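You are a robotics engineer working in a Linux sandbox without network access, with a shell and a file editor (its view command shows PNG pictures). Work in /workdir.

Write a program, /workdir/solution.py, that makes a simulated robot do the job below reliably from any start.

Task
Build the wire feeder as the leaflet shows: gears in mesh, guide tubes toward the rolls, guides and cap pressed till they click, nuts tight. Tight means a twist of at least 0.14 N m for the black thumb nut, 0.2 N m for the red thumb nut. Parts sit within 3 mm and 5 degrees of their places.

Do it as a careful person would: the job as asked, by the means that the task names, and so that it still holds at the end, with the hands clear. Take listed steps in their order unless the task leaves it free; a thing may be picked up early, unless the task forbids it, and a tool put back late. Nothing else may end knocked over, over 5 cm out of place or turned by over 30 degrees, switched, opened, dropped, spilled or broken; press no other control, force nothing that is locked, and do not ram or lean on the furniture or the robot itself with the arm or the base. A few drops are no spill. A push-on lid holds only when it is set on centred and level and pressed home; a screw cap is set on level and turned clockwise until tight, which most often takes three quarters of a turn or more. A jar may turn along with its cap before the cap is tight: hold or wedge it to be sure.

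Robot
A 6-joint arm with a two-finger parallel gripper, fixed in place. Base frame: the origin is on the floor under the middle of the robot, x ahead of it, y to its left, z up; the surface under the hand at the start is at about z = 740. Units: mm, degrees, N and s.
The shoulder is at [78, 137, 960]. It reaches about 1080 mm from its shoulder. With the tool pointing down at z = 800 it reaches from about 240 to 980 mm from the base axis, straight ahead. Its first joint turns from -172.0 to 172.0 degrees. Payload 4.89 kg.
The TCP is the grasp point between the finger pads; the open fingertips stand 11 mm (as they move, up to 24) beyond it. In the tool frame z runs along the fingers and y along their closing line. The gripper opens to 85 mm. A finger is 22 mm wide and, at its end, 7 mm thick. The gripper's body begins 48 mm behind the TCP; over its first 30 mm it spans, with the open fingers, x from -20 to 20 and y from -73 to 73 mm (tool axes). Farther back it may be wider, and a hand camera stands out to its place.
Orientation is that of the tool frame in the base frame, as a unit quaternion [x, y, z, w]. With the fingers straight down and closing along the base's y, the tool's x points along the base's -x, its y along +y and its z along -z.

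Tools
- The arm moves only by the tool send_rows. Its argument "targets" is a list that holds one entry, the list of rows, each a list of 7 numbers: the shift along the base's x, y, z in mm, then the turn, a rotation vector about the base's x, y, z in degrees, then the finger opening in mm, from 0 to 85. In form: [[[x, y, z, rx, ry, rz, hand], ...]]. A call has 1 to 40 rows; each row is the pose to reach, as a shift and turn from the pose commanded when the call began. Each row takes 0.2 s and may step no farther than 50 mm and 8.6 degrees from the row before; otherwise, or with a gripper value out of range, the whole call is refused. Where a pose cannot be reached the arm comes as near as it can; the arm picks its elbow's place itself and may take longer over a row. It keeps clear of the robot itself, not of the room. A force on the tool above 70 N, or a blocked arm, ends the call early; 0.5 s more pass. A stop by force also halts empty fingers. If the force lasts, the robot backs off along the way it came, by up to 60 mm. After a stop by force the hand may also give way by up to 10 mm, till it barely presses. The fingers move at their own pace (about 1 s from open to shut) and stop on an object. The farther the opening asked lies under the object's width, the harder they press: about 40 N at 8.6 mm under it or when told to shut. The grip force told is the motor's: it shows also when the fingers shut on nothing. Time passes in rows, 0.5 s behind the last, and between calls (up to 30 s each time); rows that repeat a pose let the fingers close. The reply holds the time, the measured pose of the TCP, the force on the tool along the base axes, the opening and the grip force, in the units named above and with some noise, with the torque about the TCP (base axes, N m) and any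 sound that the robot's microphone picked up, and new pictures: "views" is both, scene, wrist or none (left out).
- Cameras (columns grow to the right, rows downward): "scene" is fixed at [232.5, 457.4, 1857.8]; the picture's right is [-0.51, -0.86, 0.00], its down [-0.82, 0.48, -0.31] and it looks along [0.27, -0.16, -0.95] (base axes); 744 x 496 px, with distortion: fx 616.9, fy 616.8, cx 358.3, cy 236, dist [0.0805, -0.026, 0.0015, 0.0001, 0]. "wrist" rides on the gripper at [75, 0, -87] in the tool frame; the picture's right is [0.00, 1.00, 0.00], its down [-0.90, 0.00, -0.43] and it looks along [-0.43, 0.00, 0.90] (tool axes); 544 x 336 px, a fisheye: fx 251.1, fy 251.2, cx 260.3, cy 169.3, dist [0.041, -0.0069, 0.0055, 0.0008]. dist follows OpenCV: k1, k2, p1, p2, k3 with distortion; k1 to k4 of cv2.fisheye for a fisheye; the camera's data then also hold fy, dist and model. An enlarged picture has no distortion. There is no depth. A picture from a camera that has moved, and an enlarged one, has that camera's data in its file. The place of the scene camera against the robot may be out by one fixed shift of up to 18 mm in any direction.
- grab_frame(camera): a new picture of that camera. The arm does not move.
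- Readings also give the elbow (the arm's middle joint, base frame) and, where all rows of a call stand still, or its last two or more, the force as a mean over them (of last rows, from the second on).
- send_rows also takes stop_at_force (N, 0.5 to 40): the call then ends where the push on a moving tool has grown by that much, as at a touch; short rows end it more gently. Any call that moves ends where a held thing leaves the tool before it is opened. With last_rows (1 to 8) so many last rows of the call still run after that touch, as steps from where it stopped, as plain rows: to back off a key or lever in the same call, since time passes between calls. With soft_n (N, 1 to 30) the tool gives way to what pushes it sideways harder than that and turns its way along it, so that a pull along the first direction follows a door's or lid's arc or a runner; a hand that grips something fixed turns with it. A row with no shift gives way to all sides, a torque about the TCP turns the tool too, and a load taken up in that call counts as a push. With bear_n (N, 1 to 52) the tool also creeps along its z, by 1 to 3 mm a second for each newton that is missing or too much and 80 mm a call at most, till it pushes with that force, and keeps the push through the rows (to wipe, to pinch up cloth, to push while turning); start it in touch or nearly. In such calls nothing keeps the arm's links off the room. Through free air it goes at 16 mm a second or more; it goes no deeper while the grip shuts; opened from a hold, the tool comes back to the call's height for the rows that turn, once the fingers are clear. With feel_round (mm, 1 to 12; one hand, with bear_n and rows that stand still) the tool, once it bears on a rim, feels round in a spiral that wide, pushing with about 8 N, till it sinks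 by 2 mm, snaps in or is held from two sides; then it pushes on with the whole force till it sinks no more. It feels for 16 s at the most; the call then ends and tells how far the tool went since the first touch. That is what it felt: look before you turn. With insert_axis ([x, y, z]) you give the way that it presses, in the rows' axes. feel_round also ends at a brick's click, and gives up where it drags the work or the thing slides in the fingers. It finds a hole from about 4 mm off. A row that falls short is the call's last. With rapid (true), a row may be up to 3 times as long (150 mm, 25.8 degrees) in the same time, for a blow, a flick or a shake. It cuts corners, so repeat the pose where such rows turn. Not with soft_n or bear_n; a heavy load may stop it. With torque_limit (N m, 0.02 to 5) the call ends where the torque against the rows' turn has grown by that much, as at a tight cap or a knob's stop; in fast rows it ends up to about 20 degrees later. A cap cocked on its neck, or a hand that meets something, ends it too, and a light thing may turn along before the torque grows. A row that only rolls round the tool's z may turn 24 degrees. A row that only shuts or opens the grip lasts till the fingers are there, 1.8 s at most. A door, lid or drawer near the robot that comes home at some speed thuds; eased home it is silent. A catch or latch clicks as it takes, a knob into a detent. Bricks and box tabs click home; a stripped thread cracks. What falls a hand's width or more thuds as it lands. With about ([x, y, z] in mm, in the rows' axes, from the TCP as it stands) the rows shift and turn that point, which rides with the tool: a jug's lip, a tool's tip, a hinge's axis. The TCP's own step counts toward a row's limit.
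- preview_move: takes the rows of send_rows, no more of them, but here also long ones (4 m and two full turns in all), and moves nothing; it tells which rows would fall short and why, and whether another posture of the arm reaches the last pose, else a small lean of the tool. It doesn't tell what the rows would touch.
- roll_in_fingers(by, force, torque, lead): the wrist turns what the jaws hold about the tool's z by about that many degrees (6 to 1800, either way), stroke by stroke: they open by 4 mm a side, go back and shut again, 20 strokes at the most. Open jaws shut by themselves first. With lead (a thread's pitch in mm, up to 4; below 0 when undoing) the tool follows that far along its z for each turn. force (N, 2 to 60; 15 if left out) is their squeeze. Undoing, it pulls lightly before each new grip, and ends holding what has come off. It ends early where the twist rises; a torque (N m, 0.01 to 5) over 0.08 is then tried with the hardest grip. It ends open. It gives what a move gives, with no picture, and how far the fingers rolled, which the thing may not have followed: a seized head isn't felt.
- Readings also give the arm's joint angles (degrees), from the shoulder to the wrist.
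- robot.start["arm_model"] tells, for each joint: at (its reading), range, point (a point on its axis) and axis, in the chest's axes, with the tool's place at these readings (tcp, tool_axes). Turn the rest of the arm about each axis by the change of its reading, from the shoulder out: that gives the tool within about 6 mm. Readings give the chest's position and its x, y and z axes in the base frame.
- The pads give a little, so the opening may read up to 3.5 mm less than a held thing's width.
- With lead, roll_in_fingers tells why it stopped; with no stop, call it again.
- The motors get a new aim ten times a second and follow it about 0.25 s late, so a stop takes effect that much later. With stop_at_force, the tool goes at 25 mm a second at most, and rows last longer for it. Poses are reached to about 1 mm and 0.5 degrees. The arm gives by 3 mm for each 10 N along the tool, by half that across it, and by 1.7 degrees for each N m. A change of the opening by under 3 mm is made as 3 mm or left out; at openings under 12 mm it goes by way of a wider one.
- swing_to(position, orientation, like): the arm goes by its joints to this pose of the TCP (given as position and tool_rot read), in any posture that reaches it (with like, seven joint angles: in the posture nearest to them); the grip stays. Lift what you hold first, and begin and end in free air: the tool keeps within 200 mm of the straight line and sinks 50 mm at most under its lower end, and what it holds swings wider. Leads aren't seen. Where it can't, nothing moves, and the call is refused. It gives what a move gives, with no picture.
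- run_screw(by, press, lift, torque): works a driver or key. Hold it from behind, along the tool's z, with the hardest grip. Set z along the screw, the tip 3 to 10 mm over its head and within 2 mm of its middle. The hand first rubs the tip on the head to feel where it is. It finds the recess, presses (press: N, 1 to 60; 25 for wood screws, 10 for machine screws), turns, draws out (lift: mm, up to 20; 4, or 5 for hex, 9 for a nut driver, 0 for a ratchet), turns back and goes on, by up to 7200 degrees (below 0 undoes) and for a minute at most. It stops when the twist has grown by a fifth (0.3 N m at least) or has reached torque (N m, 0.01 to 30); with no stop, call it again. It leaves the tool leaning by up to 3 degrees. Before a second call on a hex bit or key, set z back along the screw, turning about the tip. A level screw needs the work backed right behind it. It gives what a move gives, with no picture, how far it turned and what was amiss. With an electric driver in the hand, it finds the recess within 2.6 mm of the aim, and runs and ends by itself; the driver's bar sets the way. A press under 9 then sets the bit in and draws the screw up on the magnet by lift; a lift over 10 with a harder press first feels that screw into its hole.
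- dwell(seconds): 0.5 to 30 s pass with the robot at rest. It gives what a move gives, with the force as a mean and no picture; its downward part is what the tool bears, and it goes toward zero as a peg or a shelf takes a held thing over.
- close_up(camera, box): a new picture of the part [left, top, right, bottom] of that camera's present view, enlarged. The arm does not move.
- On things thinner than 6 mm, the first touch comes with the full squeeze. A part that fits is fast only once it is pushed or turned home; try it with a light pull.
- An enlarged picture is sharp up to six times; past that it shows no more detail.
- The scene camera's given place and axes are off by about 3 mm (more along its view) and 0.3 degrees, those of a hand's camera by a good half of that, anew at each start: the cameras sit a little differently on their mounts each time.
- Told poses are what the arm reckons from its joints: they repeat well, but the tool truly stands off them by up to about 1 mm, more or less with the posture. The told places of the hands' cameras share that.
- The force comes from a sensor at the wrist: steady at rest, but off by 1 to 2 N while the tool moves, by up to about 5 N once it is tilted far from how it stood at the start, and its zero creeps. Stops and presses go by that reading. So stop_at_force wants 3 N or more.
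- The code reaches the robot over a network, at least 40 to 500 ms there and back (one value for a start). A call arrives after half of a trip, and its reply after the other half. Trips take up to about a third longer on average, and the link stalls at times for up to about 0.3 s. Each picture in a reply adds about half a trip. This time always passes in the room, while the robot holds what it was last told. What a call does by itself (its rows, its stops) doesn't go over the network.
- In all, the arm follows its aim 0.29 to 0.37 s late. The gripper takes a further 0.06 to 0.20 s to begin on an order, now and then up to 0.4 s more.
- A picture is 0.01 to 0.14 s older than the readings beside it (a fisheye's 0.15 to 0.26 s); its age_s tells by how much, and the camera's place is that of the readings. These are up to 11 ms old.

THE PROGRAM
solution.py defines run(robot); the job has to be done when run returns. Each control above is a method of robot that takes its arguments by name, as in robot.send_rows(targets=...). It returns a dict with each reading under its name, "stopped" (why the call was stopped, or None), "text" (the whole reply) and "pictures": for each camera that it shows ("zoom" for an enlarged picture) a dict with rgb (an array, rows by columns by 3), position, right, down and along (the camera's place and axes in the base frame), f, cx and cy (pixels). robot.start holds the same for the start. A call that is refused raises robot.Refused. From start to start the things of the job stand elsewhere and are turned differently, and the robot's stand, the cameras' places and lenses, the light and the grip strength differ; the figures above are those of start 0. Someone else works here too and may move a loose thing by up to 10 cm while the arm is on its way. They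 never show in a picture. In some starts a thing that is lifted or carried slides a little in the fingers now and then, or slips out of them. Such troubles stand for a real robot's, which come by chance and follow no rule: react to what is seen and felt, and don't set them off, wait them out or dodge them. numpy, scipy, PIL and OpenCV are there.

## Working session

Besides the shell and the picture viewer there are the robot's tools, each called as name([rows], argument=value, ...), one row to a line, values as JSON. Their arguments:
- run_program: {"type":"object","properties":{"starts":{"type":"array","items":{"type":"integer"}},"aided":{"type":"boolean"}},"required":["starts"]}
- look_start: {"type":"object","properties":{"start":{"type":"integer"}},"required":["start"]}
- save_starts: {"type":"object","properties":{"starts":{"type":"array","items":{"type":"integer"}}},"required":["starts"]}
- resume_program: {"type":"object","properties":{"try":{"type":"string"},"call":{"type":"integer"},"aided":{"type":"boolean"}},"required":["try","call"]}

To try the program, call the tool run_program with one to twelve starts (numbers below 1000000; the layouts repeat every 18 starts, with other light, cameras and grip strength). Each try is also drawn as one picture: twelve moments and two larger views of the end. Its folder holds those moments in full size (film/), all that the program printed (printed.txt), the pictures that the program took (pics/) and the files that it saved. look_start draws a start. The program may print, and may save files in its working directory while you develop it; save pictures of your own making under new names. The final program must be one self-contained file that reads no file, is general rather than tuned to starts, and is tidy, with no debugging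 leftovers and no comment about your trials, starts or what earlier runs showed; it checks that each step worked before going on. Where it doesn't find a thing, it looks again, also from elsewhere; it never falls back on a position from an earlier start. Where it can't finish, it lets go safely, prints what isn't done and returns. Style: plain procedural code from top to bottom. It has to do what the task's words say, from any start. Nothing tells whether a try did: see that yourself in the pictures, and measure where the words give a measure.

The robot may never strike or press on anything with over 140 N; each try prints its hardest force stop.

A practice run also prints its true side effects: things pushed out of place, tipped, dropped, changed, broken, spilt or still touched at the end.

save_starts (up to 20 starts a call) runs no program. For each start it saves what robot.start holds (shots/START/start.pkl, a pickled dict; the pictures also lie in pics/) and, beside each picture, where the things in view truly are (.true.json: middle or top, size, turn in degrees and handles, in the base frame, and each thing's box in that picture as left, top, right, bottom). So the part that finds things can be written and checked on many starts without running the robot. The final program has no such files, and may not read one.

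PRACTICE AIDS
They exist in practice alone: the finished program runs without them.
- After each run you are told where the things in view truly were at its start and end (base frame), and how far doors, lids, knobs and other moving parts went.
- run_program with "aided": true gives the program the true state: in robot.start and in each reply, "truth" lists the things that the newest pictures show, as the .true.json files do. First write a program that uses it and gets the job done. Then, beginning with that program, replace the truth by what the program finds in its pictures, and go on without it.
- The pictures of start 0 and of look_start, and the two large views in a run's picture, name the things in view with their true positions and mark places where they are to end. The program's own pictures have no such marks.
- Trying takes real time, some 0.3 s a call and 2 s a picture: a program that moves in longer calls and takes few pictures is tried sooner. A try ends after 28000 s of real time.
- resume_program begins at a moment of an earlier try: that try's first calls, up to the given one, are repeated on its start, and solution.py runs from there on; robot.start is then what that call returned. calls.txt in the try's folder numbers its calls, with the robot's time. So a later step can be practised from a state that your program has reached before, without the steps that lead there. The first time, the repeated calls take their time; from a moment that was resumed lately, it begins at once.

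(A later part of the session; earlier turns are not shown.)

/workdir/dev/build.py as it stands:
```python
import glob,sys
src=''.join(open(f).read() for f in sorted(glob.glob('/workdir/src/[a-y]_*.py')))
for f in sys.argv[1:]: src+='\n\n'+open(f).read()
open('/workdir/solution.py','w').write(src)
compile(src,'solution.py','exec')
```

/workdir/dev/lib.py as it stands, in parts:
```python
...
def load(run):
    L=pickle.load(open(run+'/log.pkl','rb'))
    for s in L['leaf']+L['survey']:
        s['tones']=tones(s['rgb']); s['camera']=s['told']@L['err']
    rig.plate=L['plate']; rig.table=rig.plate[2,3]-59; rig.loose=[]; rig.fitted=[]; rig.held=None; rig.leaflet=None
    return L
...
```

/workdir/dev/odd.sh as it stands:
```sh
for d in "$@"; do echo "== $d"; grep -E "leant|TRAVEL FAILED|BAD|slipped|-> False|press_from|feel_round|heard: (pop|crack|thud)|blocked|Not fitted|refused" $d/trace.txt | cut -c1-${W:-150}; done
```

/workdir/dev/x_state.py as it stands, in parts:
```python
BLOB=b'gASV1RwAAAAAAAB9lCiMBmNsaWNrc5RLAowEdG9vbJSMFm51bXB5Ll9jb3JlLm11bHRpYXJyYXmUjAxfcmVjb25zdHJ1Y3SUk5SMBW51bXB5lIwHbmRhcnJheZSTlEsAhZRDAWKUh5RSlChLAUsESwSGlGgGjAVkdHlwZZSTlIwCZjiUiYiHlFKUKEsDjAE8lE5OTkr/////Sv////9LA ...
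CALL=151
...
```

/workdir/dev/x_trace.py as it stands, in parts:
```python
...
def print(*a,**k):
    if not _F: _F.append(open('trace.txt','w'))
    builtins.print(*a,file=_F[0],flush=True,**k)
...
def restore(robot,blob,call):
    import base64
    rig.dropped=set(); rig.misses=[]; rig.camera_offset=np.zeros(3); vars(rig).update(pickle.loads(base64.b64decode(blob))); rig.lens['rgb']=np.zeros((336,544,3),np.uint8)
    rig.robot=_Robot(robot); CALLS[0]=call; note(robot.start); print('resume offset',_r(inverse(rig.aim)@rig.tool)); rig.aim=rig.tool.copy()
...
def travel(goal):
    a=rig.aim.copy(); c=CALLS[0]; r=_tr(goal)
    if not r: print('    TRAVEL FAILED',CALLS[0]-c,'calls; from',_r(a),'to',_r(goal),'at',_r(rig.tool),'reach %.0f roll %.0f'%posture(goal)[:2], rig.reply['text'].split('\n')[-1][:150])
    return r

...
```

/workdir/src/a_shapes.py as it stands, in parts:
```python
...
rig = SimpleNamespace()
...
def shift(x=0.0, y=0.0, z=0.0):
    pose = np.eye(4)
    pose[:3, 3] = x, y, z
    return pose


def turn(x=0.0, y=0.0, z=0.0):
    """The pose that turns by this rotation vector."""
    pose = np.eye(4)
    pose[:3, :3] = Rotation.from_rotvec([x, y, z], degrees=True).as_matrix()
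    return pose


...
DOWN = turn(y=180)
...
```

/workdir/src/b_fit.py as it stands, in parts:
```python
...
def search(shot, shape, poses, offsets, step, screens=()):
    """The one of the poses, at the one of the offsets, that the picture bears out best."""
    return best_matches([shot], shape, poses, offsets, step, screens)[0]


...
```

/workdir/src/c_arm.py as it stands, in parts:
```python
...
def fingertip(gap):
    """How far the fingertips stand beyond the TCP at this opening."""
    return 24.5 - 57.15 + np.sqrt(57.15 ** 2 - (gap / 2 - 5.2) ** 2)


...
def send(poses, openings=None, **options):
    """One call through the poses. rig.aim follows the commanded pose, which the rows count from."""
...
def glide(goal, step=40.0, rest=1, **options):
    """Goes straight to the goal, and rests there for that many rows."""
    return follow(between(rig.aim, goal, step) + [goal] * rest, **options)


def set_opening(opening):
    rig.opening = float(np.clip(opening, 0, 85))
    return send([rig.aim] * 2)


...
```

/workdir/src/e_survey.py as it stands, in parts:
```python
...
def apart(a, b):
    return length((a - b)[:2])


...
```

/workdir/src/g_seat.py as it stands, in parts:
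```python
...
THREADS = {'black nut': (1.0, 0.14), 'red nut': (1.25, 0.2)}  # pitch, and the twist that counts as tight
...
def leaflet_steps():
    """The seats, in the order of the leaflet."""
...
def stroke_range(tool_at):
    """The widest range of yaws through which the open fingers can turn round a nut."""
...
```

```bash
cd /workdir && bash dev/odd.sh runs/036*; for d in runs/036*; do echo $d clicks $(grep -c -E "heard.*(snap|click)" $d/trace.txt); done
```

```text
== runs/036_start73
   #391 send_rows {'bear_n': 10, 'feel_round': 3} [-29.6 36.7 33.1] F [10.0, 2.6, 2.5] M [0.12, -0.02, 0.08] gap 30.1 | mean force: [2.23, -0.34, 6.02
== runs/036_start74
   #222 send_rows {'bear_n': 10, 'feel_round': 3} [77.5 -12.5 47.3] F [-1.0, 0.9, 1.6] M [-0.11, -0.09, 0.02] gap 12.1 | mean force: [-1.06, 0.67, 6.3
   #253 send_rows {} [230.6 125.3 111.5] F [0.3, 0.3, 0.4] M [-0.03, 0.04, 0.01] gap 0.0 | heard: thud / stopped in row 7: the held thing left the too
    TRAVEL FAILED 1 calls; from P(870.4 -57.8 796.3|-103.2 147.5 0.0) to P(642.8 234.7 864.5|-110.6 141.7 -0.4) at P(799.1 34.1 909.2|-105.6 145.6 -0.
#253 t498  install  -> False 
The roll slipped out of the fingers.
   #393 send_rows {'bear_n': 10, 'feel_round': 3} [-30.2 36.0 28.9] F [0.2, 1.2, 1.9] M [-0.14, 0.0, 0.01] gap 30.0 | mean force: [0.37, 0.77, 6.71] /
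   #414 send_rows {'bear_n': 10, 'feel_round': 3} [29.6 35.7 29.3] F [-0.9, 0.5, 1.8] M [-0.17, -0.11, 0.0] gap 30.0 | mean force: [-0.43, -0.05, 6.84
== runs/036_start75
#148 t337  pick  -> False 
The inlet guide slipped out of the fingers.
== runs/036_start76
   #362 send_rows {'bear_n': 10, 'feel_round': 3} [-30.1 36.0 35.9] F [-2.2, 0.1, -0.2] M [0.05, -0.22, 0.02] gap 30.0 | mean force: [-2.14, -0.53, 6.
   #382 send_rows {'bear_n': 10, 'feel_round': 3} [29.9 35.8 29.0] F [-0.2, 0.0, 0.2] M [-0.04, -0.08, 0.04] gap 30.0 | mean force: [0.47, -1.34, 5.72
== runs/036_start77
   #426 send_rows {'bear_n': 10, 'feel_round': 3} [30.6 35.2 28.8] F [0.1, -0.4, 0.4] M [-0.02, 0.05, 0.02] gap 29.9 | mean force: [0.23, 0.55, 5.14] 
== runs/036_start79
   #105 send_rows {'bear_n': 10, 'feel_round': 3} [30.7 -31.5 36.0] F [-1.0, -1.9, 2.7] M [0.01, 0.05, 0.0] gap 14.8 | mean force: [-0.02, -1.58, 6.5]
   #390 send_rows {'bear_n': 10, 'feel_round': 3} [-30.1 36.1 29.1] F [1.0, -0.6, 1.4] M [0.01, 0.07, -0.01] gap 29.9 | mean force: [1.34, -1.98, 6.26
== runs/036_start80
#384 t891  pick  -> False 
The arm slipped out of the fingers.
#398 t926  pick  -> False 
The arm slipped out of the fingers.
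#471 t1133  pick  -> False 
== runs/036_start82
== runs/036_start83
== runs/036_start85
== runs/036_start87
   #399 send_rows {'bear_n': 10, 'feel_round': 3} [-29.7 35.5 29.6] F [8.4, 0.7, 7.1] M [-0.09, -0.02, -0.06] gap 30.0 | mean force: [-0.3, 0.19, 5.26
== runs/036_start90
#218 t437  pick  -> False 
The outlet guide slipped out of the fingers.
#418 t923  pick  -> False 
runs/036_start73 clicks 4
runs/036_start74 clicks 4
runs/036_start75 clicks 4
runs/036_start76 clicks 4
runs/036_start77 clicks 4
runs/036_start79 clicks 4
runs/036_start80 clicks 4
runs/036_start82 clicks 4
runs/036_start83 clicks 4
runs/036_start85 clicks 4
runs/036_start87 clicks 4
runs/036_start90 clicks 4
```

View /workdir/runs/036_start90/film.png

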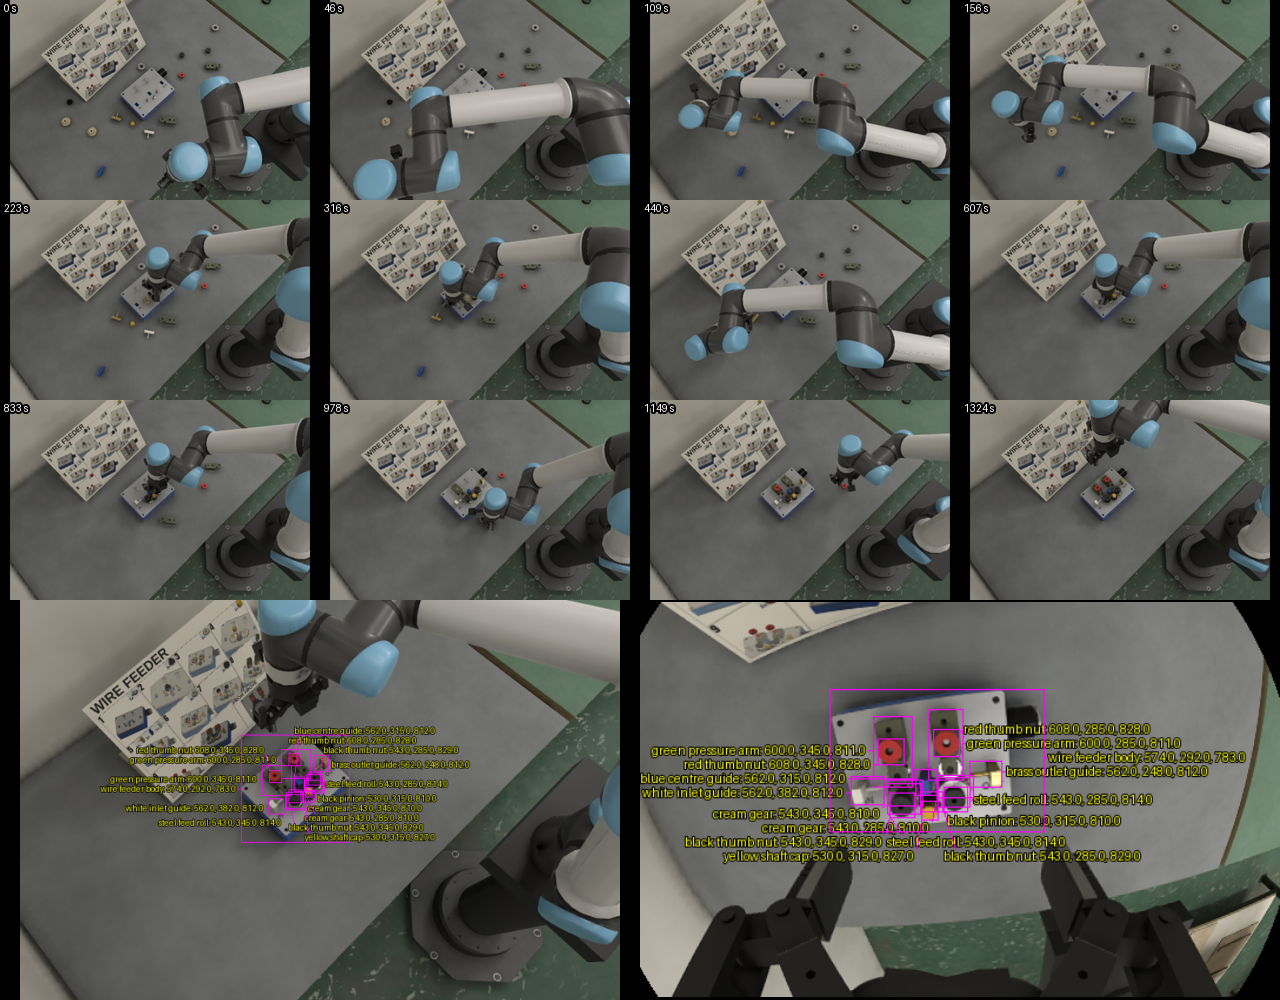

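```bash
cd /workdir && grep -B4 -A8 "^#471 t1133" runs/036_start80/trace.txt | cut -c1-200; echo; grep -B4 -A8 "^#418 t923" runs/036_start90/trace.txt | cut -c1-200; echo; grep -B6 -A7 "#391 send_rows" runs/036_start73/trace.txt | cut -c1-330; echo;  grep -B5 -A5 "#399 send_rows" runs/036_start87/trace.txt | cut -c1-330; echo;  grep -B5 -A5 "#362 send_rows" runs/036_start76/trace.txt | cut -c1-330
```

```text
#460 t1111 assemble  -> True 
    plate P(0.8 0.1 -0.0|0.0 0.0 0.0) share 0.99
#464 t1117   inspect (<kind=red nut pose=P(529.1 -218.6 740.5|0.0 0.0 0.0) share=0.92 close=False lead=0.15>) -> None 
#464 t1117  locate (red nut) -> <kind=red nut pose=P(529.9 -218.3 740.5|0.0 0.0 0.0) share=0.94 close=True lead=0.15> 
#471 t1133  pick  -> False 
#473 t1135   inspect (<kind=red nut pose=P(529.9 -218.3 740.5|0.0 0.0 0.0) share=0.94 close=False lead=0.15>) -> None 
#477 t1142   look_round  -> None 
#477 t1142  locate (red nut) -> <kind=red nut pose=P(585.6 -253.6 740.5|0.0 0.0 0.0) share=0.99 close=True lead=0.15> 
#482 t1153  pick  -> True 
    plate P(-0.6 0.5 -0.0|-0.0 -0.0 -0.1) share 0.99
    grip change [0.0 -0.2 0.3] [-0.0 0.0 0.0] shares 0.97 0.97 0.99 gap 26.0 N 33.1 
   #488 send_rows {'stop_at_force': 4.0} [29.7 33.1 60.4] F [-2.6, 2.5, 0.9] M [-0.1, -0.01, 0.02] gap 26.0 | stopped in row 5: force
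   #489 send_rows {'torque_limit': 0.1} [29.5 33.2 60.0] F [-0.6, 4.6, 3.1] M [-0.05, 0.03, 0.05] gap 26.0 | 

#412 t914 assemble  -> True cpu3
    plate P(-0.3 -0.1 -0.0|0.0 0.0 -0.0) share 1.00
#416 t919   inspect (<kind=arm pose=P(466.3 -19.9 739.4|0.0 0.0 -44.7) share=0.69 close=False lead=0.15>) -> None 
#416 t919  locate (arm) -> <kind=arm pose=P(466.3 -20.0 739.4|0.0 0.0 -44.8) share=0.68 close=True lead=0.15> 
#418 t923  pick  -> False 
#420 t925   inspect (<kind=arm pose=P(466.3 -20.0 739.4|0.0 0.0 -44.8) share=0.68 close=False lead=0.15>) -> None 
#424 t933   look_round  -> None cpu3
#424 t933  locate (arm) -> <kind=arm pose=P(545.5 -64.9 739.4|0.0 0.0 -31.8) share=0.80 close=True lead=0.15> cpu5
#429 t946  pick  -> True 
    plate P(0.5 -0.1 0.0|-0.0 -0.0 0.0) share 0.96
    grip change [-0.0 0.2 1.2] [-0.0 0.0 -0.2] shares 0.78 0.78 0.74 gap 30.0 N 34.3 
   #434 send_rows {'stop_at_force': 5.0} [-29.9 35.6 31.8] F [1.0, 0.0, 1.1] M [-0.02, 0.17, 0.0] gap 30.0 | stopped in row 14: force
#434 t955   ease_in  -> True 

#377 t902  locate (arm) -> <kind=arm pose=P(686.4 -93.0 738.3|0.0 0.0 151.4) share=0.78 close=True lead=0.15> 
#383 t922  pick  -> True 
    plate P(0.3 0.1 0.0|0.0 0.0 -0.0) share 0.97
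    grip change [-0.0 0.4 1.7] [0.0 -0.0 0.0] shares 0.53 0.52 0.80 gap 30.1 N 36.7 
   #389 send_rows {'stop_at_force': 5.0} [-29.9 35.9 51.5] F [1.0, -0.6, -0.8] M [0.09, 0.11, 0.04] gap 30.1 | stopped in row 8: force
   #390 send_rows {'bear_n': 7} [-30.0 36.6 38.8] F [5.4, -1.0, 0.7] M [0.13, 0.13, 0.04] gap 30.1 | 
   #391 send_rows {'bear_n': 10, 'feel_round': 3} [-29.6 36.7 33.1] F [10.0, 2.6, 2.5] M [0.12, -0.02, 0.08] gap 30.1 | mean force: [2.23, -0.34, 6.02] / the tool went since the first touch: [0.2, -0.1, -1.1]
#391 t955   ease_in  -> True 
    at let-go arm P(-29.9 34.1 1.3|-1.6 0.4 0.4) F [10.0, 2.6, 2.5]
    seat arm P(0.2 0.1 0.2|-0.0 -0.0 0.5) share 0.76
#394 t958  install  -> True 
#394 t958 assemble  -> True cpu4
    plate P(-0.0 0.3 0.0|-0.0 -0.0 0.0) share 1.00
#396 t961  locate (arm) -> <kind=arm pose=P(733.2 102.2 738.3|0.0 0.0 7.5) share=0.69 close=True lead=0.15> 

#391 t923  pick  -> True 
    plate P(0.4 0.2 0.0|-0.0 -0.0 0.0) share 0.97
    grip change [0.0 0.3 -0.4] [-0.0 0.0 0.2] shares 0.78 0.78 0.79 gap 30.0 N 44.9 
   #397 send_rows {'stop_at_force': 5.0} [-29.9 35.8 40.2] F [0.1, 0.0, 0.1] M [0.01, 0.09, -0.01] gap 30.0 | stopped in row 12: force
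   #398 send_rows {'bear_n': 7} [-29.8 35.6 33.5] F [1.2, 0.0, -1.6] M [0.11, 0.08, 0.0] gap 30.0 | 
   #399 send_rows {'bear_n': 10, 'feel_round': 3} [-29.7 35.5 29.6] F [8.4, 0.7, 7.1] M [-0.09, -0.02, -0.06] gap 30.0 | mean force: [-0.3, 0.19, 5.26] / the tool went since the first touch: [-0.3, -0.3, 0.1]
#399 t957   ease_in  -> True 
    at let-go arm P(-30.1 33.7 0.2|0.1 0.5 0.7) F [8.4, 0.7, 7.1]
    seat arm P(0.1 0.1 0.4|0.0 0.0 0.8) share 0.80
#402 t961  install  -> True 
#402 t961 assemble  -> True 

#354 t813  pick  -> True 
    plate P(0.3 -0.2 0.0|-0.0 0.0 0.0) share 0.94
    grip change [-0.0 0.1 -0.7] [-0.0 0.0 -0.7] shares 0.75 0.75 0.81 gap 30.0 N 31.3 
   #360 send_rows {'stop_at_force': 5.0} [-29.6 35.5 40.1] F [-0.6, 0.7, 0.1] M [-0.08, -0.06, 0.03] gap 30.0 | stopped in row 12: force
   #361 send_rows {'bear_n': 7} [-29.9 36.0 39.2] F [-1.0, 0.8, 5.3] M [-0.03, 0.16, -0.03] gap 30.0 | 
   #362 send_rows {'bear_n': 10, 'feel_round': 3} [-30.1 36.0 35.9] F [-2.2, 0.1, -0.2] M [0.05, -0.22, 0.02] gap 30.0 | mean force: [-2.14, -0.53, 6.72] / the tool went since the first touch: [0.0, 0.2, -3.2] / stopped in row 5: it sank and bears again, or is held from two sides
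   #363 send_rows {'bear_n': 7} [-30.0 35.9 30.7] F [-5.1, 0.9, 3.1] M [-0.06, -0.3, -0.05] gap 30.0 | 
#363 t838   ease_in  -> True 
    at let-go arm P(-30.0 33.9 1.5|-0.1 -0.3 0.1) F [-5.1, 0.9, 3.1]
    seat arm P(-0.3 0.1 0.8|0.0 -0.0 0.1) share 0.80
#366 t842  install  -> True 
```

```bash
cd /workdir && grep -h "torque_limit': 0.26\|torque_limit': 0.3" runs/036_start73/trace.txt | cut -c1-260; python3 - <<'EOF'
import glob,re,numpy as np
for lim in ('0.26','0.3'):
    M=[]
    for f in glob.glob('/workdir/runs/036*/trace.txt'):
        for l in open(f):
            if "torque_limit': "+lim in l:
                m=re.search(r'M \[([^\]]*)\]',l); M.append((float(m[1].split(',')[2]),'stopped' in l))
    M=np.array(M); print(lim,len(M),M[:,1].sum(),np.percentile(M[:,0],[0,5,50,95,100]))
EOF
sed -n 1,12p runs/036_start73/calls.txt | cut -c1-200; ls runs/036_start73
```

```text
   #311 send_rows {'torque_limit': 0.266} [-30.3 -31.2 57.9] F [0.0, -0.2, 0.5] M [0.07, 0.05, -0.22] gap 25.6 | stopped in row 17: the torque grew by the amount asked
   #313 send_rows {'torque_limit': 0.266} [-30.3 -31.3 58.0] F [0.3, -0.4, 0.5] M [0.07, 0.06, -0.17] gap 25.6 | stopped in row 4: the torque grew by the amount asked
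   #366 send_rows {'torque_limit': 0.266} [30.1 -31.3 58.3] F [0.9, 0.0, 0.1] M [0.07, 0.13, -0.18] gap 25.6 | stopped in row 13: the torque grew by the amount asked
   #368 send_rows {'torque_limit': 0.266} [30.1 -30.8 57.5] F [0.9, -0.2, 0.2] M [0.07, 0.11, -0.18] gap 25.9 | stopped in row 4: the torque grew by the amount asked
   #434 send_rows {'torque_limit': 0.38} [-30.6 33.2 58.0] F [0.8, -0.3, 0.7] M [0.07, 0.07, 0.05] gap 25.6 | 
   #438 send_rows {'torque_limit': 0.38} [-30.4 33.6 57.4] F [0.2, -0.9, 0.8] M [0.14, 0.06, 0.3] gap 25.6 | 
   #440 send_rows {'torque_limit': 0.38} [-30.2 33.6 57.5] F [1.4, -0.2, 0.5] M [0.07, 0.11, -0.1] gap 25.6 | stopped in row 4: the torque grew by the amount asked
   #464 send_rows {'torque_limit': 0.38} [29.8 33.3 61.4] F [0.9, -0.4, 0.5] M [0.1, 0.12, 0.06] gap 25.6 | 
   #468 send_rows {'torque_limit': 0.38} [29.7 33.5 60.3] F [1.0, -0.5, 0.9] M [0.1, 0.13, 0.05] gap 25.6 | 
   #472 send_rows {'torque_limit': 0.38} [30.1 33.6 59.2] F [1.0, -0.1, 0.6] M [0.03, 0.12, 0.05] gap 25.6 | 
   #476 send_rows {'torque_limit': 0.38} [29.7 33.2 58.0] F [1.0, -0.7, 0.9] M [0.13, 0.12, 0.05] gap 25.6 | 
   #480 send_rows {'torque_limit': 0.38} [29.7 33.1 57.1] F [0.9, -0.5, 0.7] M [0.15, 0.0, 0.4] gap 25.6 | 
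   #482 send_rows {'torque_limit': 0.38} [30.2 33.4 57.2] F [0.5, -0.7, 1.1] M [0.12, 0.12, -0.17] gap 25.6 | stopped in row 12: the torque grew by the amount asked
0.26 50 48.0 [-0.27   -0.2555 -0.2     0.0075  0.06  ]
0.3 84 29.0 [-0.38  -0.295  0.19   0.32   0.4  ]
1 3.8 s send_rows
2 4.2 s close_up
3 6.3 s send_rows
4 6.7 s close_up
5 12.2 s send_rows
6 13.7 s send_rows
7 14.0 s close_up
8 17.1 s send_rows
9 17.4 s close_up
10 20.5 s send_rows
11 20.8 s close_up
12 24.0 s send_rows
calls.txt
film
film.png
log.pkl
pics
printed.txt
solution.py
trace.txt
```

```bash
cd /workdir && cat dev/resume.py dev/x_r1.py; ls dev/x_*; tail -3 runs/036_start73/calls.txt; tail -5 runs/036_start73/trace.txt | cut -c1-200; ls shots/0/pics; python3 -c "
import json;d=json.load(open('shots/0/pics/000_scene.true.json'));print(d[0] if isinstance(d,list) else str(d)[:600])"; python3 - <<'EOF'
import glob,re,collections
for lim in ('0.26','0.3'):
    C=collections.Counter()
    for f in glob.glob('/workdir/runs/03[56]*/trace.txt'):
        L=open(f).read().split('\n')
        for i,l in enumerate(L):
            if ' tighten ' in l and "torque_limit': "+lim in L[i-1]:
                m=re.search(r'row (\d+)',L[i-1]); z=float(re.search(r'M \[([^\]]*)\]',L[i-1])[1].split(',')[2])
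                C[int(m[1]) if m else 'none']+=1
    print(lim,C)
EOF
```

```text
import sys,pickle,base64,subprocess
run,call,body=sys.argv[1],int(sys.argv[2]),sys.argv[3]
S=pickle.load(open('runs/%s/log.pkl'%run,'rb'))['states']
open('dev/x_state.py','w').write('BLOB=%r\nCALL=%d\nCOUNT=%d\n'%(base64.b64encode(S[call]),call,int(sys.argv[4]) if len(sys.argv)>4 else 99))
subprocess.run(['python3','dev/build.py','dev/x_trace.py','dev/x_state.py',body])
def run(robot):
    restore(robot,BLOB,CALL)
    try:
        rig.steps=leaflet_steps()[len(rig.fitted):]
        for _ in range(COUNT):
            if not (rig.steps and assemble(rig.steps[0])): break
            rig.steps.pop(0)
        keep()
    finally: dump(); builtins.print(len(rig.fitted),list(STATES))
dev/x_drop.py
dev/x_e1.py
dev/x_e2.py
dev/x_e3.py
dev/x_main.py
dev/x_opt.py
dev/x_r1.py
dev/x_r2.py
dev/x_r3.py
dev/x_r4.py
dev/x_state.py
dev/x_survey.py
dev/x_trace.py
484 1253.2 s send_rows
485 1253.5 s close_up
486 1255.9 s send_rows
    at let-go red nut P(30.3 33.4 25.7|-0.2 -0.1 -116.1) F [0.5, -0.7, 1.1]
    seat red nut P(0.0 0.1 0.7|-0.0 -0.0 -0.0) share 0.92
#485 t1253  install  -> True 
#485 t1253 assemble  -> True 
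The wire feeder is built.
000_scene.json
000_scene.png
000_scene.true.json
000_wrist.json
000_wrist.png
000_wrist.true.json
{'time_s': 0.0, 'things': [{'name': 'black pinion', 'centre': [804.0, 604.0, 750.0], 'size': [28.0, 28.0, 20.0], 'yaw': 52.0, 'tilt': 0, 'foot_top_z': [740.0, 759.0], 'box': [122, 203, 138, 218]}, {'name': 'cream gear', 'centre': [620.0, 616.0, 750.0], 'size': [44.0, 44.0, 20.0], 'yaw': -106.0, 'tilt': 0, 'foot_top_z': [740.0, 760.0], 'box': [153, 284, 179, 308]}, {'name': 'steel feed roll', 'centre': [608.0, -204.0, 746.0], 'size': [37.0, 37.0, 12.0], 'yaw': -121.0, 'tilt': 0, 'foot_top_z': [740.0, 752.0], 'box': [529, 88, 549, 108]}, {'name': 'green pressure arm', 'centre': [421.0, 332.0, 75
0.26 Counter({4: 37, 6: 4, 5: 3, 7: 2, 9: 1, 10: 1})
0.3 Counter({4: 22, 'none': 9, 10: 3, 9: 3, 20: 2, 12: 2, 14: 2, 11: 2, 8: 2, 7: 1})
```

```bash
cd /workdir && cat > dev/x_t.py <<'EOF'
def run(robot):
    restore(robot,BLOB,CALL)
    def yaw(at,name):
        r=rig.robot.grab_frame(camera='wrist'); T=r['truth']; T=T['things'] if isinstance(T,dict) else T
        T=[t for t in T if t['name'].startswith(name) and 'nut' in t['name']]
        t=min(T,key=lambda t:apart(np.array(t['centre']),at)); return t['yaw']
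    for seat in leaflet_steps():
        if seat.kind not in THREADS: continue
        axis=rig.plate@shift(*seat.pose[:2,3])
        def tool_at(y): return axis@shift(z=seat.pose[2,3]+11.5)@turn(z=y)@DOWN@shift(0,0,-fingertip(26))
        mine=min([p for p in rig.fitted if p.kind==seat.kind],key=lambda p:apart(p.pose[:3,3],axis[:3,3])); rig.fitted.remove(mine)
        begin,end=stroke_range(tool_at)
        rig.opening=32.0
        travel(shift(z=35)@tool_at(begin)); glide(tool_at(begin),step=5)
        out=[(0,rig.reply['moment'][2],yaw(axis[:3,3],seat.kind[:3]))]
        set_opening(0)
        for a in (0,0.5,1,1.5,2,3,4,5,6,8,10,14,20):
            r=send([tool_at(begin-a)]*3)
            out.append((a,r['moment'][2],yaw(axis[:3,3],seat.kind[:3])))
        builtins.print(seat.kind,r['grip_force'],' '.join('%g:%.2f/%g'%o for o in out))
        set_opening(32); glide(shift(z=40)@rig.aim,step=10); rig.fitted.append(mine)
EOF
cat > dev/resume_end.py <<'EOF'
import sys,pickle,base64,subprocess
run,call,body=sys.argv[1],int(sys.argv[2]),sys.argv[3]
S=pickle.load(open('runs/%s/log.pkl'%run,'rb'))
st=S['rig']; st['lens']=pickle.loads(list(S['states'].values())[-1])['lens']
open('dev/x_state.py','w').write('BLOB=%r\nCALL=%d\nCOUNT=0\n'%(base64.b64encode(pickle.dumps(st)),call))
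subprocess.run(['python3','dev/build.py','dev/x_trace.py','dev/x_state.py',body])
EOF
python3 dev/resume_end.py 036_start73 486 dev/x_t.py
```

```text
(no output)
```

resume_program(try="036_start73", call=486, aided=true)

```text
start 73: the program crashed; ended at 1262 s after 3 calls; force stops 0; side effects: none; picture: runs/037_start73/film.png
truly, at the start (base frame, mm): black pinion middle [643.0, 808.0, 750.0], turned 61.0 degrees; cream gear middle [777.0, 628.0, 750.0], turned 138.0 degrees; steel feed roll middle [494.0, 298.0, 746.0], turned 168.0 degrees; green pressure arm middle [735.0, 94.0, 753.0], turned 8.0 degrees; cream gear middle [627.0, 533.0, 750.0], turned -78.0 degrees; steel feed roll middle [411.0, 115.0, 746.0], turned -103.0 degrees; green pressure arm middle [691.0, -86.0, 753.0], turned 152.0 degrees; black thumb nut middle [770.0, -3.0, 748.0], turned 175.0 degrees; red thumb nut middle [680.0, 79.0, 748.0], turned 18.0 degrees; black thumb nut middle [468.0, -9.0, 748.0], turned 33.0 degrees; red thumb nut middle [496.0, 110.0, 748.0], turned -51.0 degrees; white inlet guide middle [467.0, 675.0, 749.0], turned -5.0 degrees; blue centre guide middle [540.0, 538.0, 749.0], turned -76.0 degrees; brass outlet guide middle [511.0, 741.0, 749.0], turned -27.0 degrees; yellow shaft cap middle [750.0, 368.0, 747.0], turned -15.0 degrees
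truly, at the end (base frame, mm): black pinion middle [580.0, 315.0, 810.0], turned 90.0 degrees; cream gear middle [593.0, 285.0, 810.0], turned 117.0 degrees; steel feed roll middle [593.0, 345.0, 814.0], turned -136.0 degrees; green pressure arm middle [650.0, 285.0, 811.0], turned -90.0 degrees; cream gear middle [593.0, 345.0, 810.0], turned -46.0 degrees; steel feed roll middle [593.0, 285.0, 814.0], turned -63.0 degrees; green pressure arm middle [650.0, 345.0, 811.0], turned -90.0 degrees; black thumb nut middle [593.0, 345.0, 829.0], turned 103.0 degrees; red thumb nut middle [658.0, 345.0, 828.0], turned -99.0 degrees; black thumb nut middle [593.0, 285.0, 829.0], turned 23.0 degrees; red thumb nut middle [658.0, 285.0, 828.0], turned 170.0 degrees; white inlet guide middle [612.0, 382.0, 812.0], turned -91.0 degrees; blue centre guide middle [612.0, 315.0, 812.0], turned -90.0 degrees; brass outlet guide middle [612.0, 248.0, 812.0], turned -90.0 degrees; yellow shaft cap middle [580.0, 315.0, 827.0], turned -15.0 degrees; wire feeder body middle [624.0, 292.0, 783.0], turned -90.0 degrees
Traceback (most recent call last):
  File "solution.py", line 1894, in run
    out=[(0,rig.reply['moment'][2],yaw(axis[:3,3],seat.kind[:3]))]
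                                   ~~~^^^^^^^^^^^^^^^^^^^^^^^^^^
  File "solution.py", line 1883, in yaw
    r=rig.robot.grab_frame(camera='wrist'); T=r['truth']; T=T['things'] if isinstance(T,dict) else T
  File "solution.py", line 1811, in g
    loc=apply(inverse(rig.plate),r['position']) if rig.plate is not None else np.array(r['position'])
                                 ~^^^^^^^^^^^^
KeyError: 'position'
```

```bash
cd /workdir && sed -i "s/rig.robot.grab_frame/robot.grab_frame/" dev/x_t.py && python3 dev/resume_end.py 036_start73 486 dev/x_t.py
```

```text
(no output)
```

resume_program(try="036_start73", call=486, aided=true)

```text
start 73: the program ran to its end; ended at 1403 s after 128 calls; force stops 0; side effects: none; picture: runs/038_start73/film.png
truly, at the start (base frame, mm): black pinion middle [643.0, 808.0, 750.0], turned 61.0 degrees; cream gear middle [777.0, 628.0, 750.0], turned 138.0 degrees; steel feed roll middle [494.0, 298.0, 746.0], turned 168.0 degrees; green pressure arm middle [735.0, 94.0, 753.0], turned 8.0 degrees; cream gear middle [627.0, 533.0, 750.0], turned -78.0 degrees; steel feed roll middle [411.0, 115.0, 746.0], turned -103.0 degrees; green pressure arm middle [691.0, -86.0, 753.0], turned 152.0 degrees; black thumb nut middle [770.0, -3.0, 748.0], turned 175.0 degrees; red thumb nut middle [680.0, 79.0, 748.0], turned 18.0 degrees; black thumb nut middle [468.0, -9.0, 748.0], turned 33.0 degrees; red thumb nut middle [496.0, 110.0, 748.0], turned -51.0 degrees; white inlet guide middle [467.0, 675.0, 749.0], turned -5.0 degrees; blue centre guide middle [540.0, 538.0, 749.0], turned -76.0 degrees; brass outlet guide middle [511.0, 741.0, 749.0], turned -27.0 degrees; yellow shaft cap middle [750.0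, 368.0, 747.0], turned -15.0 degrees
truly, at the end (base frame, mm): black pinion middle [580.0, 315.0, 810.0], turned 90.0 degrees; cream gear middle [593.0, 285.0, 810.0], turned 117.0 degrees; steel feed roll middle [593.0, 345.0, 814.0], turned -136.0 degrees; green pressure arm middle [650.0, 285.0, 811.0], turned -90.0 degrees; cream gear middle [593.0, 345.0, 810.0], turned -46.0 degrees; steel feed roll middle [593.0, 285.0, 814.0], turned -63.0 degrees; green pressure arm middle [650.0, 345.0, 811.0], turned -90.0 degrees; black thumb nut middle [593.0, 345.0, 829.0], turned 102.0 degrees; red thumb nut middle [658.0, 345.0, 828.0], turned -102.0 degrees; black thumb nut middle [593.0, 285.0, 829.0], turned 23.0 degrees; red thumb nut middle [658.0, 285.0, 828.0], turned 167.0 degrees; white inlet guide middle [612.0, 382.0, 812.0], turned -91.0 degrees; blue centre guide middle [612.0, 315.0, 812.0], turned -90.0 degrees; brass outlet guide middle [612.0, 248.0, 812.0], turned -90.0 degrees; yellow shaft cap middle [580.0, 315.0, 827.0], turned -15.0 degrees; wire feeder body middle [624.0, 292.0, 783.0], turned -90.0 degrees
black nut 37.1 0:0.04/103 0:0.08/103 0.5:0.23/103 1:0.25/102 1.5:0.18/103 2:0.31/102 3:0.34/102 4:0.38/102 5:0.41/102 6:0.43/102 8:0.45/102 10:0.41/102 14:0.36/102 20:0.25/102
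black nut 37.4 0:0.05/23 0:0.05/23 0.5:0.24/23 1:0.37/23 1.5:0.37/23 2:0.42/23 3:0.38/23 4:0.39/23 5:0.36/23 6:0.35/23 8:0.32/23 10:0.25/23 14:0.23/23 20:0.37/23
red nut 36.4 0:0.05/-99 0:0.09/-99 0.5:0.21/-99 1:0.30/-99 1.5:0.26/-100 2:0.33/-100 3:0.38/-100 4:0.32/-101 5:0.35/-101 6:0.30/-102 8:0.36/-102 10:0.29/-102 14:0.29/-102 20:0.14/-103
red nut 36.8 0:0.06/170 0:0.04/170 0.5:0.25/170 1:0.20/170 1.5:0.31/169 2:0.32/169 3:0.33/169 4:0.32/168 5:0.32/168 6:0.27/168 8:0.29/167 10:0.25/167 14:0.17/167 20:0.32/167
```

```bash
cd /workdir && cat > dev/x_t.py <<'EOF'
def run(robot):
    restore(robot,BLOB,CALL)
    def yaw(at,name):
        r=robot.grab_frame(camera='wrist'); T=r['truth']; T=T['things'] if isinstance(T,dict) else T
        T=[t for t in T if t['name'].startswith(name) and 'nut' in t['name']]
        t=min(T,key=lambda t:apart(np.array(t['centre']),at)); return t['yaw']
    for seat in leaflet_steps()[9:]:
        if seat.kind not in THREADS: continue
        axis=rig.plate@shift(*seat.pose[:2,3])
        def tool_at(y): return axis@shift(z=seat.pose[2,3]+11.5)@turn(z=y)@DOWN@shift(0,0,-fingertip(26))
        mine=min([p for p in rig.fitted if p.kind==seat.kind],key=lambda p:apart(p.pose[:3,3],axis[:3,3])); rig.fitted.remove(mine)
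        begin,end=stroke_range(tool_at)
        mid=(begin+end)/2-20
        rig.opening=32.0
        travel(shift(z=35)@tool_at(mid)); glide(tool_at(mid),step=5)
        bias=rig.reply['moment'][2]
        out=[(0,0,yaw(axis[:3,3],seat.kind[:3]))]
        set_opening(0)
        for a in (0,-2,-5,-10,-15,-20,-26,-32,-38,-32,-26,-22,-18,-15,-12,-9,-6,-3,0,3,6,9):
            r=send([tool_at(mid-a)]*2)
            out.append((a,r['moment'][2]-bias,yaw(axis[:3,3],seat.kind[:3])))
        builtins.print(seat.kind,begin,end,r['grip_force'],' '.join('%g:%.2f/%g'%o for o in out))
        set_opening(32); glide(shift(z=40)@rig.aim,step=10); rig.fitted.append(mine)
EOF
python3 dev/resume_end.py 036_start73 486 dev/x_t.py; grep -l roll_in_fingers dev/*.py runs/*/solution.py | head; grep -h "grip change" runs/03[356]*/trace.txt | grep "gap 2[56]" | awk '{print int($NF)}' | sort -n | uniq -c | tr '\n' ' '
```

```text
runs/016_start4/solution.py
runs/017_start4/solution.py
runs/019_start4/solution.py
      2 24       5 25      10 26       3 27      10 29      11 30       5 31       9 32       6 33      12 34       6 35      11 36       3 37       7 38       8 39       6 40       6 41       6 42      16 43       9 44 
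```

resume_program(try="036_start73", call=486, aided=true)

```text
start 73: the program ran to its end; ended at 1461 s after 200 calls; force stops 0; side effects: none; picture: runs/039_start73/film.png
truly, at the start (base frame, mm): black pinion middle [643.0, 808.0, 750.0], turned 61.0 degrees; cream gear middle [777.0, 628.0, 750.0], turned 138.0 degrees; steel feed roll middle [494.0, 298.0, 746.0], turned 168.0 degrees; green pressure arm middle [735.0, 94.0, 753.0], turned 8.0 degrees; cream gear middle [627.0, 533.0, 750.0], turned -78.0 degrees; steel feed roll middle [411.0, 115.0, 746.0], turned -103.0 degrees; green pressure arm middle [691.0, -86.0, 753.0], turned 152.0 degrees; black thumb nut middle [770.0, -3.0, 748.0], turned 175.0 degrees; red thumb nut middle [680.0, 79.0, 748.0], turned 18.0 degrees; black thumb nut middle [468.0, -9.0, 748.0], turned 33.0 degrees; red thumb nut middle [496.0, 110.0, 748.0], turned -51.0 degrees; white inlet guide middle [467.0, 675.0, 749.0], turned -5.0 degrees; blue centre guide middle [540.0, 538.0, 749.0], turned -76.0 degrees; brass outlet guide middle [511.0, 741.0, 749.0], turned -27.0 degrees; yellow shaft cap middle [750.0, 368.0, 747.0], turned -15.0 degrees
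truly, at the end (base frame, mm): black pinion middle [580.0, 315.0, 810.0], turned 90.0 degrees; cream gear middle [593.0, 285.0, 810.0], turned 117.0 degrees; steel feed roll middle [593.0, 345.0, 814.0], turned -136.0 degrees; green pressure arm middle [650.0, 285.0, 811.0], turned -90.0 degrees; cream gear middle [593.0, 345.0, 810.0], turned -46.0 degrees; steel feed roll middle [593.0, 285.0, 814.0], turned -63.0 degrees; green pressure arm middle [650.0, 345.0, 811.0], turned -90.0 degrees; black thumb nut middle [593.0, 345.0, 829.0], turned 102.0 degrees; red thumb nut middle [658.0, 345.0, 828.0], turned -101.0 degrees; black thumb nut middle [593.0, 285.0, 829.0], turned 23.0 degrees; red thumb nut middle [658.0, 285.0, 828.0], turned 167.0 degrees; white inlet guide middle [612.0, 382.0, 812.0], turned -91.0 degrees; blue centre guide middle [612.0, 315.0, 812.0], turned -90.0 degrees; brass outlet guide middle [612.0, 248.0, 812.0], turned -90.0 degrees; yellow shaft cap middle [580.0, 315.0, 827.0], turned -15.0 degrees; wire feeder body middle [624.0, 292.0, 783.0], turned -90.0 degrees
black nut 206.89360754064907 106.89360754064907 36.4 0:0.00/103 0:-0.01/103 -2:-0.25/105 -5:-0.26/108 -10:-0.20/113 -15:-0.14/118 -20:-0.09/123 -26:-0.04/129 -32:-0.02/135 -38:-0.03/141 -32:0.02/135 -26:0.02/129 -22:0.06/125 -18:0.10/121 -15:0.11/118 -12:0.18/116 -9:0.20/113 -6:0.22/110 -3:0.22/107 0:0.20/104 3:0.29/102 6:0.38/102 9:0.24/102
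black nut 253.49752875733404 153.49752875733404 36.7 0:0.00/23 0:0.04/23 -2:-0.18/24 -5:-0.22/26 -10:-0.19/31 -15:-0.13/36 -20:-0.11/41 -26:-0.07/47 -32:0.00/53 -38:0.01/59 -32:0.00/53 -26:0.08/47 -22:0.12/43 -18:0.13/39 -15:0.16/37 -12:0.19/33 -9:0.19/31 -6:0.23/28 -3:0.23/25 0:0.27/23 3:0.30/23 6:0.23/23 9:0.24/23
red nut 268.9523932337484 -51.04760676625159 36.5 0:0.00/-99 0:0.09/-99 -2:-0.18/-99 -5:-0.17/-98 -10:-0.20/-95 -15:-0.16/-90 -20:-0.12/-86 -26:-0.07/-79 -32:-0.05/-73 -38:-0.03/-67 -32:0.03/-73 -26:0.07/-79 -22:0.12/-83 -18:0.04/-87 -15:0.18/-90 -12:0.21/-92 -9:0.19/-94 -6:0.28/-96 -3:0.31/-98 0:0.34/-99 3:0.39/-100 6:0.29/-101 9:0.26/-101
red nut 263.9780458206335 -56.02195417936653 36.5 0:0.00/170 0:0.06/170 -2:-0.19/170 -5:-0.10/170 -10:-0.22/171 -15:-0.24/175 -20:-0.20/180 -26:-0.10/-175 -32:-0.06/-169 -38:-0.05/-162 -32:0.06/-168 -26:0.12/-174 -22:0.10/-178 -18:0.15/179 -15:0.18/176 -12:0.22/174 -9:0.27/173 -6:0.34/171 -3:0.31/170 0:0.36/168 3:0.28/168 6:0.22/168 9:0.24/167
```

```bash
cd /workdir && python3 - <<'EOF'
import glob,re
for f in sorted(glob.glob('/workdir/runs/03[56]*/trace.txt')):
    L=open(f).read().split('\n'); out=[]; cur=[]
    for i,l in enumerate(L):
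        if 'grip change' in l and re.search(r'gap 2[56]',l): N=float(re.search(r' N ([\d.]+)',l)[1]); cur=[]
        if "torque_limit': 0.38" in l:
            m=re.search(r'row (\d+)',l); z=float(re.search(r'M \[([^\]]*)\]',l)[1].split(',')[2])
            cur.append('%.2f%s'%(z,'@'+m[1] if m else ''))
        if ' tighten ' in l and cur: out.append('N%.0f '%N+' '.join(cur[-4:]))
    print(f.split('/')[-2],open(f.replace('trace','calls')).read().split('\n')[-2].split()[0],' | '.join(out))
EOF
```

```text
035_start16 480 N42 -0.22@21 -0.11@10 | N42 -0.18@13 -0.25@4
035_start52 478 N38 -0.24@21 -0.27@9 | N38 0.28 -0.18@4
035_start57 545 N27 0.25 0.27 -0.13@19 0.31 | N27 0.24 0.22 -0.22@9 -0.21@11
035_start59 509 N31 0.37 -0.24@4 | N31 -0.21@19 -0.09@9
035_start60 492 N34 -0.12@19 -0.07@8 | N34 -0.18@15 -0.21@4
035_start62 469 N44 -0.22@18 -0.28@8 | N44 -0.20@15 -0.20@4
035_start63 469 N43 -0.27@13 -0.28@4 | N43 -0.31@14 -0.28@4
035_start65 475 N32 -0.20@13 -0.25@4 | N32 -0.21@21 0.31
035_start66 562 N37 -0.02@21 -0.24@10 | N37 -0.21@15 -0.20@4
035_start68 510 N37 -0.18@17 -0.27@11 | N37 -0.15@13 -0.25@4
035_start71 535 N35 -0.13@15 -0.34@4 | N35 -0.31@16 -0.27@7
035_start72 518 N43 -0.19@15 -0.35@4 | N42 -0.27@16 -0.27@4
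036_start73 486 N36 0.05 0.30 -0.10@4 | N36 0.05 0.05 0.40 -0.17@12
036_start74 494 N29 0.25 0.32 0.28 | N30 0.24 0.26 0.32 -0.12@20
036_start75 516 N24 0.28 0.27 0.25 0.29 | N25 0.24 0.29 0.27 0.28
036_start76 457 N31 0.04 0.34 -0.18@12 | N31 0.05 -0.20@19 -0.16@9
036_start77 510 N36 -0.15@20 -0.19@10 | N35 -0.13@15 -0.12@4
036_start79 493 N30 0.32 0.32 | N31 -0.18@19 0.30
036_start80 509 N33 0.25 0.21 -0.14@4 -0.16@4 | N33 0.04 0.30 -0.12@20
036_start82 476 N26 -0.20@4 0.16 0.21 -0.16@4 | N27 0.31 0.27 0.32
036_start83 452 N44 -0.21@14 -0.36@4 | N43 -0.21@14 -0.38@4
036_start85 461 N27 0.33 0.35 | N27 0.25 -0.20@14 0.19 -0.07@14
036_start87 493 N44 -0.31@12 -0.38@4 | N44 -0.19@15 -0.32@4
036_start90 558 N34 0.19 0.19 -0.14@14 -0.13@14 | N34 0.22 0.17 0.15 -0.15@4
```

```bash
cd /workdir && cat > dev/resume_end.py <<'EOF'
import sys,pickle,base64,subprocess
body=sys.argv[1]; B=[]
for run in sys.argv[2:]:
    S=pickle.load(open('runs/%s/log.pkl'%run,'rb'))
    st=S['rig']; st['lens']=pickle.loads(list(S['states'].values())[-1])['lens']
    t=float(open('runs/%s/calls.txt'%run).read().split('\n')[-2].split()[1])
    B.append((t,base64.b64encode(pickle.dumps(st))))
open('dev/x_state.py','w').write('BLOBS=%r\n'%B)
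subprocess.run(['python3','dev/build.py','dev/x_trace.py','dev/x_state.py',body])
EOF
python3 - <<'EOF'
s=open('/workdir/dev/x_t.py').read()
s=s.replace("restore(robot,BLOB,CALL)","restore(robot,min(BLOBS,key=lambda b:abs(b[0]-robot.start['t']))[1],0)")
s=s.replace("(0,-2,-5,-10,-15,-20,-26,-32,-38,-32,-26,-22,-18,-15,-12,-9,-6,-3,0,3,6,9)","(-5,-15,-28,-20,-16,-13,-10,-8,-6,-4,-2,0,2,4,6,8)")
s=s.replace("bias=rig.reply['moment'][2]","bias=send([rig.aim]*5)['moment'][2]")
s=s.replace("' '.join('%g:%.2f/%g'%o for o in out)","'bias',bias,' '.join('%.2f/%g'%o[1:] for o in out)").replace("begin,end,r[","r[")
open('/workdir/dev/x_t.py','w').write(s)
EOF
python3 dev/resume_end.py dev/x_t.py 036_start75 036_start82 036_start87
```

```text
(no output)
```

resume_program(try="036_start75", call=516, aided=true)

```text
start 75: the program ran to its end; ended at 1436 s after 157 calls; force stops 0; side effects: none; picture: runs/040_start75/film.png
truly, at the start (base frame, mm): black pinion middle [917.0, 149.0, 750.0], turned 148.0 degrees; cream gear middle [768.0, 10.0, 750.0], turned 37.0 degrees; steel feed roll middle [802.0, -654.0, 746.0], turned 13.0 degrees; green pressure arm middle [738.0, -399.0, 753.0], turned 31.0 degrees; cream gear middle [800.0, 130.0, 750.0], turned -81.0 degrees; steel feed roll middle [887.0, -383.0, 746.0], turned -10.0 degrees; green pressure arm middle [527.0, -315.0, 753.0], turned -173.0 degrees; black thumb nut middle [602.0, -326.0, 748.0], turned -24.0 degrees; red thumb nut middle [685.0, -512.0, 748.0], turned -69.0 degrees; black thumb nut middle [557.0, -610.0, 748.0], turned -23.0 degrees; red thumb nut middle [627.0, -428.0, 748.0], turned 157.0 degrees; white inlet guide middle [803.0, 212.0, 749.0], turned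 -173.0 degrees; blue centre guide middle [620.0, 224.0, 749.0], turned 171.0 degrees; brass outlet guide middle [691.0, 133.0, 749.0], turned 164.0 degrees; yellow shaft cap middle [778.0, 341.0, 747.0], turned -8.0 degrees
truly, at the end (base frame, mm): black pinion middle [681.0, -185.0, 810.0], turned 90.0 degrees; cream gear middle [693.0, -155.0, 810.0], turned -10.0 degrees; steel feed roll middle [693.0, -155.0, 814.0], turned -10.0 degrees; green pressure arm middle [750.0, -215.0, 811.0], turned -90.0 degrees; cream gear middle [693.0, -215.0, 810.0], turned -134.0 degrees; steel feed roll middle [694.0, -214.0, 814.0], turned -44.0 degrees; green pressure arm middle [750.0, -155.0, 811.0], turned -90.0 degrees; black thumb nut middle [693.0, -155.0, 829.0], turned 35.0 degrees; red thumb nut middle [758.0, -155.0, 828.0], turned 157.0 degrees; black thumb nut middle [693.0, -215.0, 829.0], turned -80.0 degrees; red thumb nut middle [758.0, -215.0, 828.0], turned 18.0 degrees; white inlet guide middle [712.0, -118.0, 812.0], turned -91.0 degrees; blue centre guide middle [712.0, -185.0, 812.0], turned 90.0 degrees; brass outlet guide middle [712.0, -252.0, 812.0], turned -90.0 degrees; yellow shaft cap middle [681.0, -185.0, 827.0], turned -52.0 degrees; wire feeder body middle [725.0, -208.0, 783.0], turned -90.0 degrees
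black nut 24.6 bias 0.01 0.00/36 -0.24/39 -0.16/49 -0.05/62 0.12/54 0.16/50 0.18/47 0.21/45 0.22/43 0.25/41 0.25/39 0.25/38 0.24/36 0.30/35 0.32/35 0.33/35 0.30/35
black nut 25.2 bias 0.03 0.00/-80 -0.25/-76 -0.16/-66 -0.02/-52 0.08/-60 0.08/-64 0.13/-66 0.16/-69 0.10/-70 0.19/-71 0.21/-73 0.23/-74 0.23/-75 0.24/-78 0.22/-79 0.22/-80 0.30/-80
red nut 24.7 bias 0.02 0.00/158 -0.16/158 -0.36/158 -0.13/159 0.20/159 0.18/158 0.17/158 0.22/158 0.19/158 0.26/158 0.24/158 0.24/158 0.23/157 0.25/157 0.18/157 0.19/157 0.21/157
red nut 24.4 bias 0.02 0.00/19 -0.13/19 -0.35/19 -0.15/19 0.19/19 0.16/19 0.17/19 0.19/19 0.20/19 0.27/19 0.20/19 0.21/18 0.24/18 0.22/18 0.19/18 0.17/18 0.19/18
```

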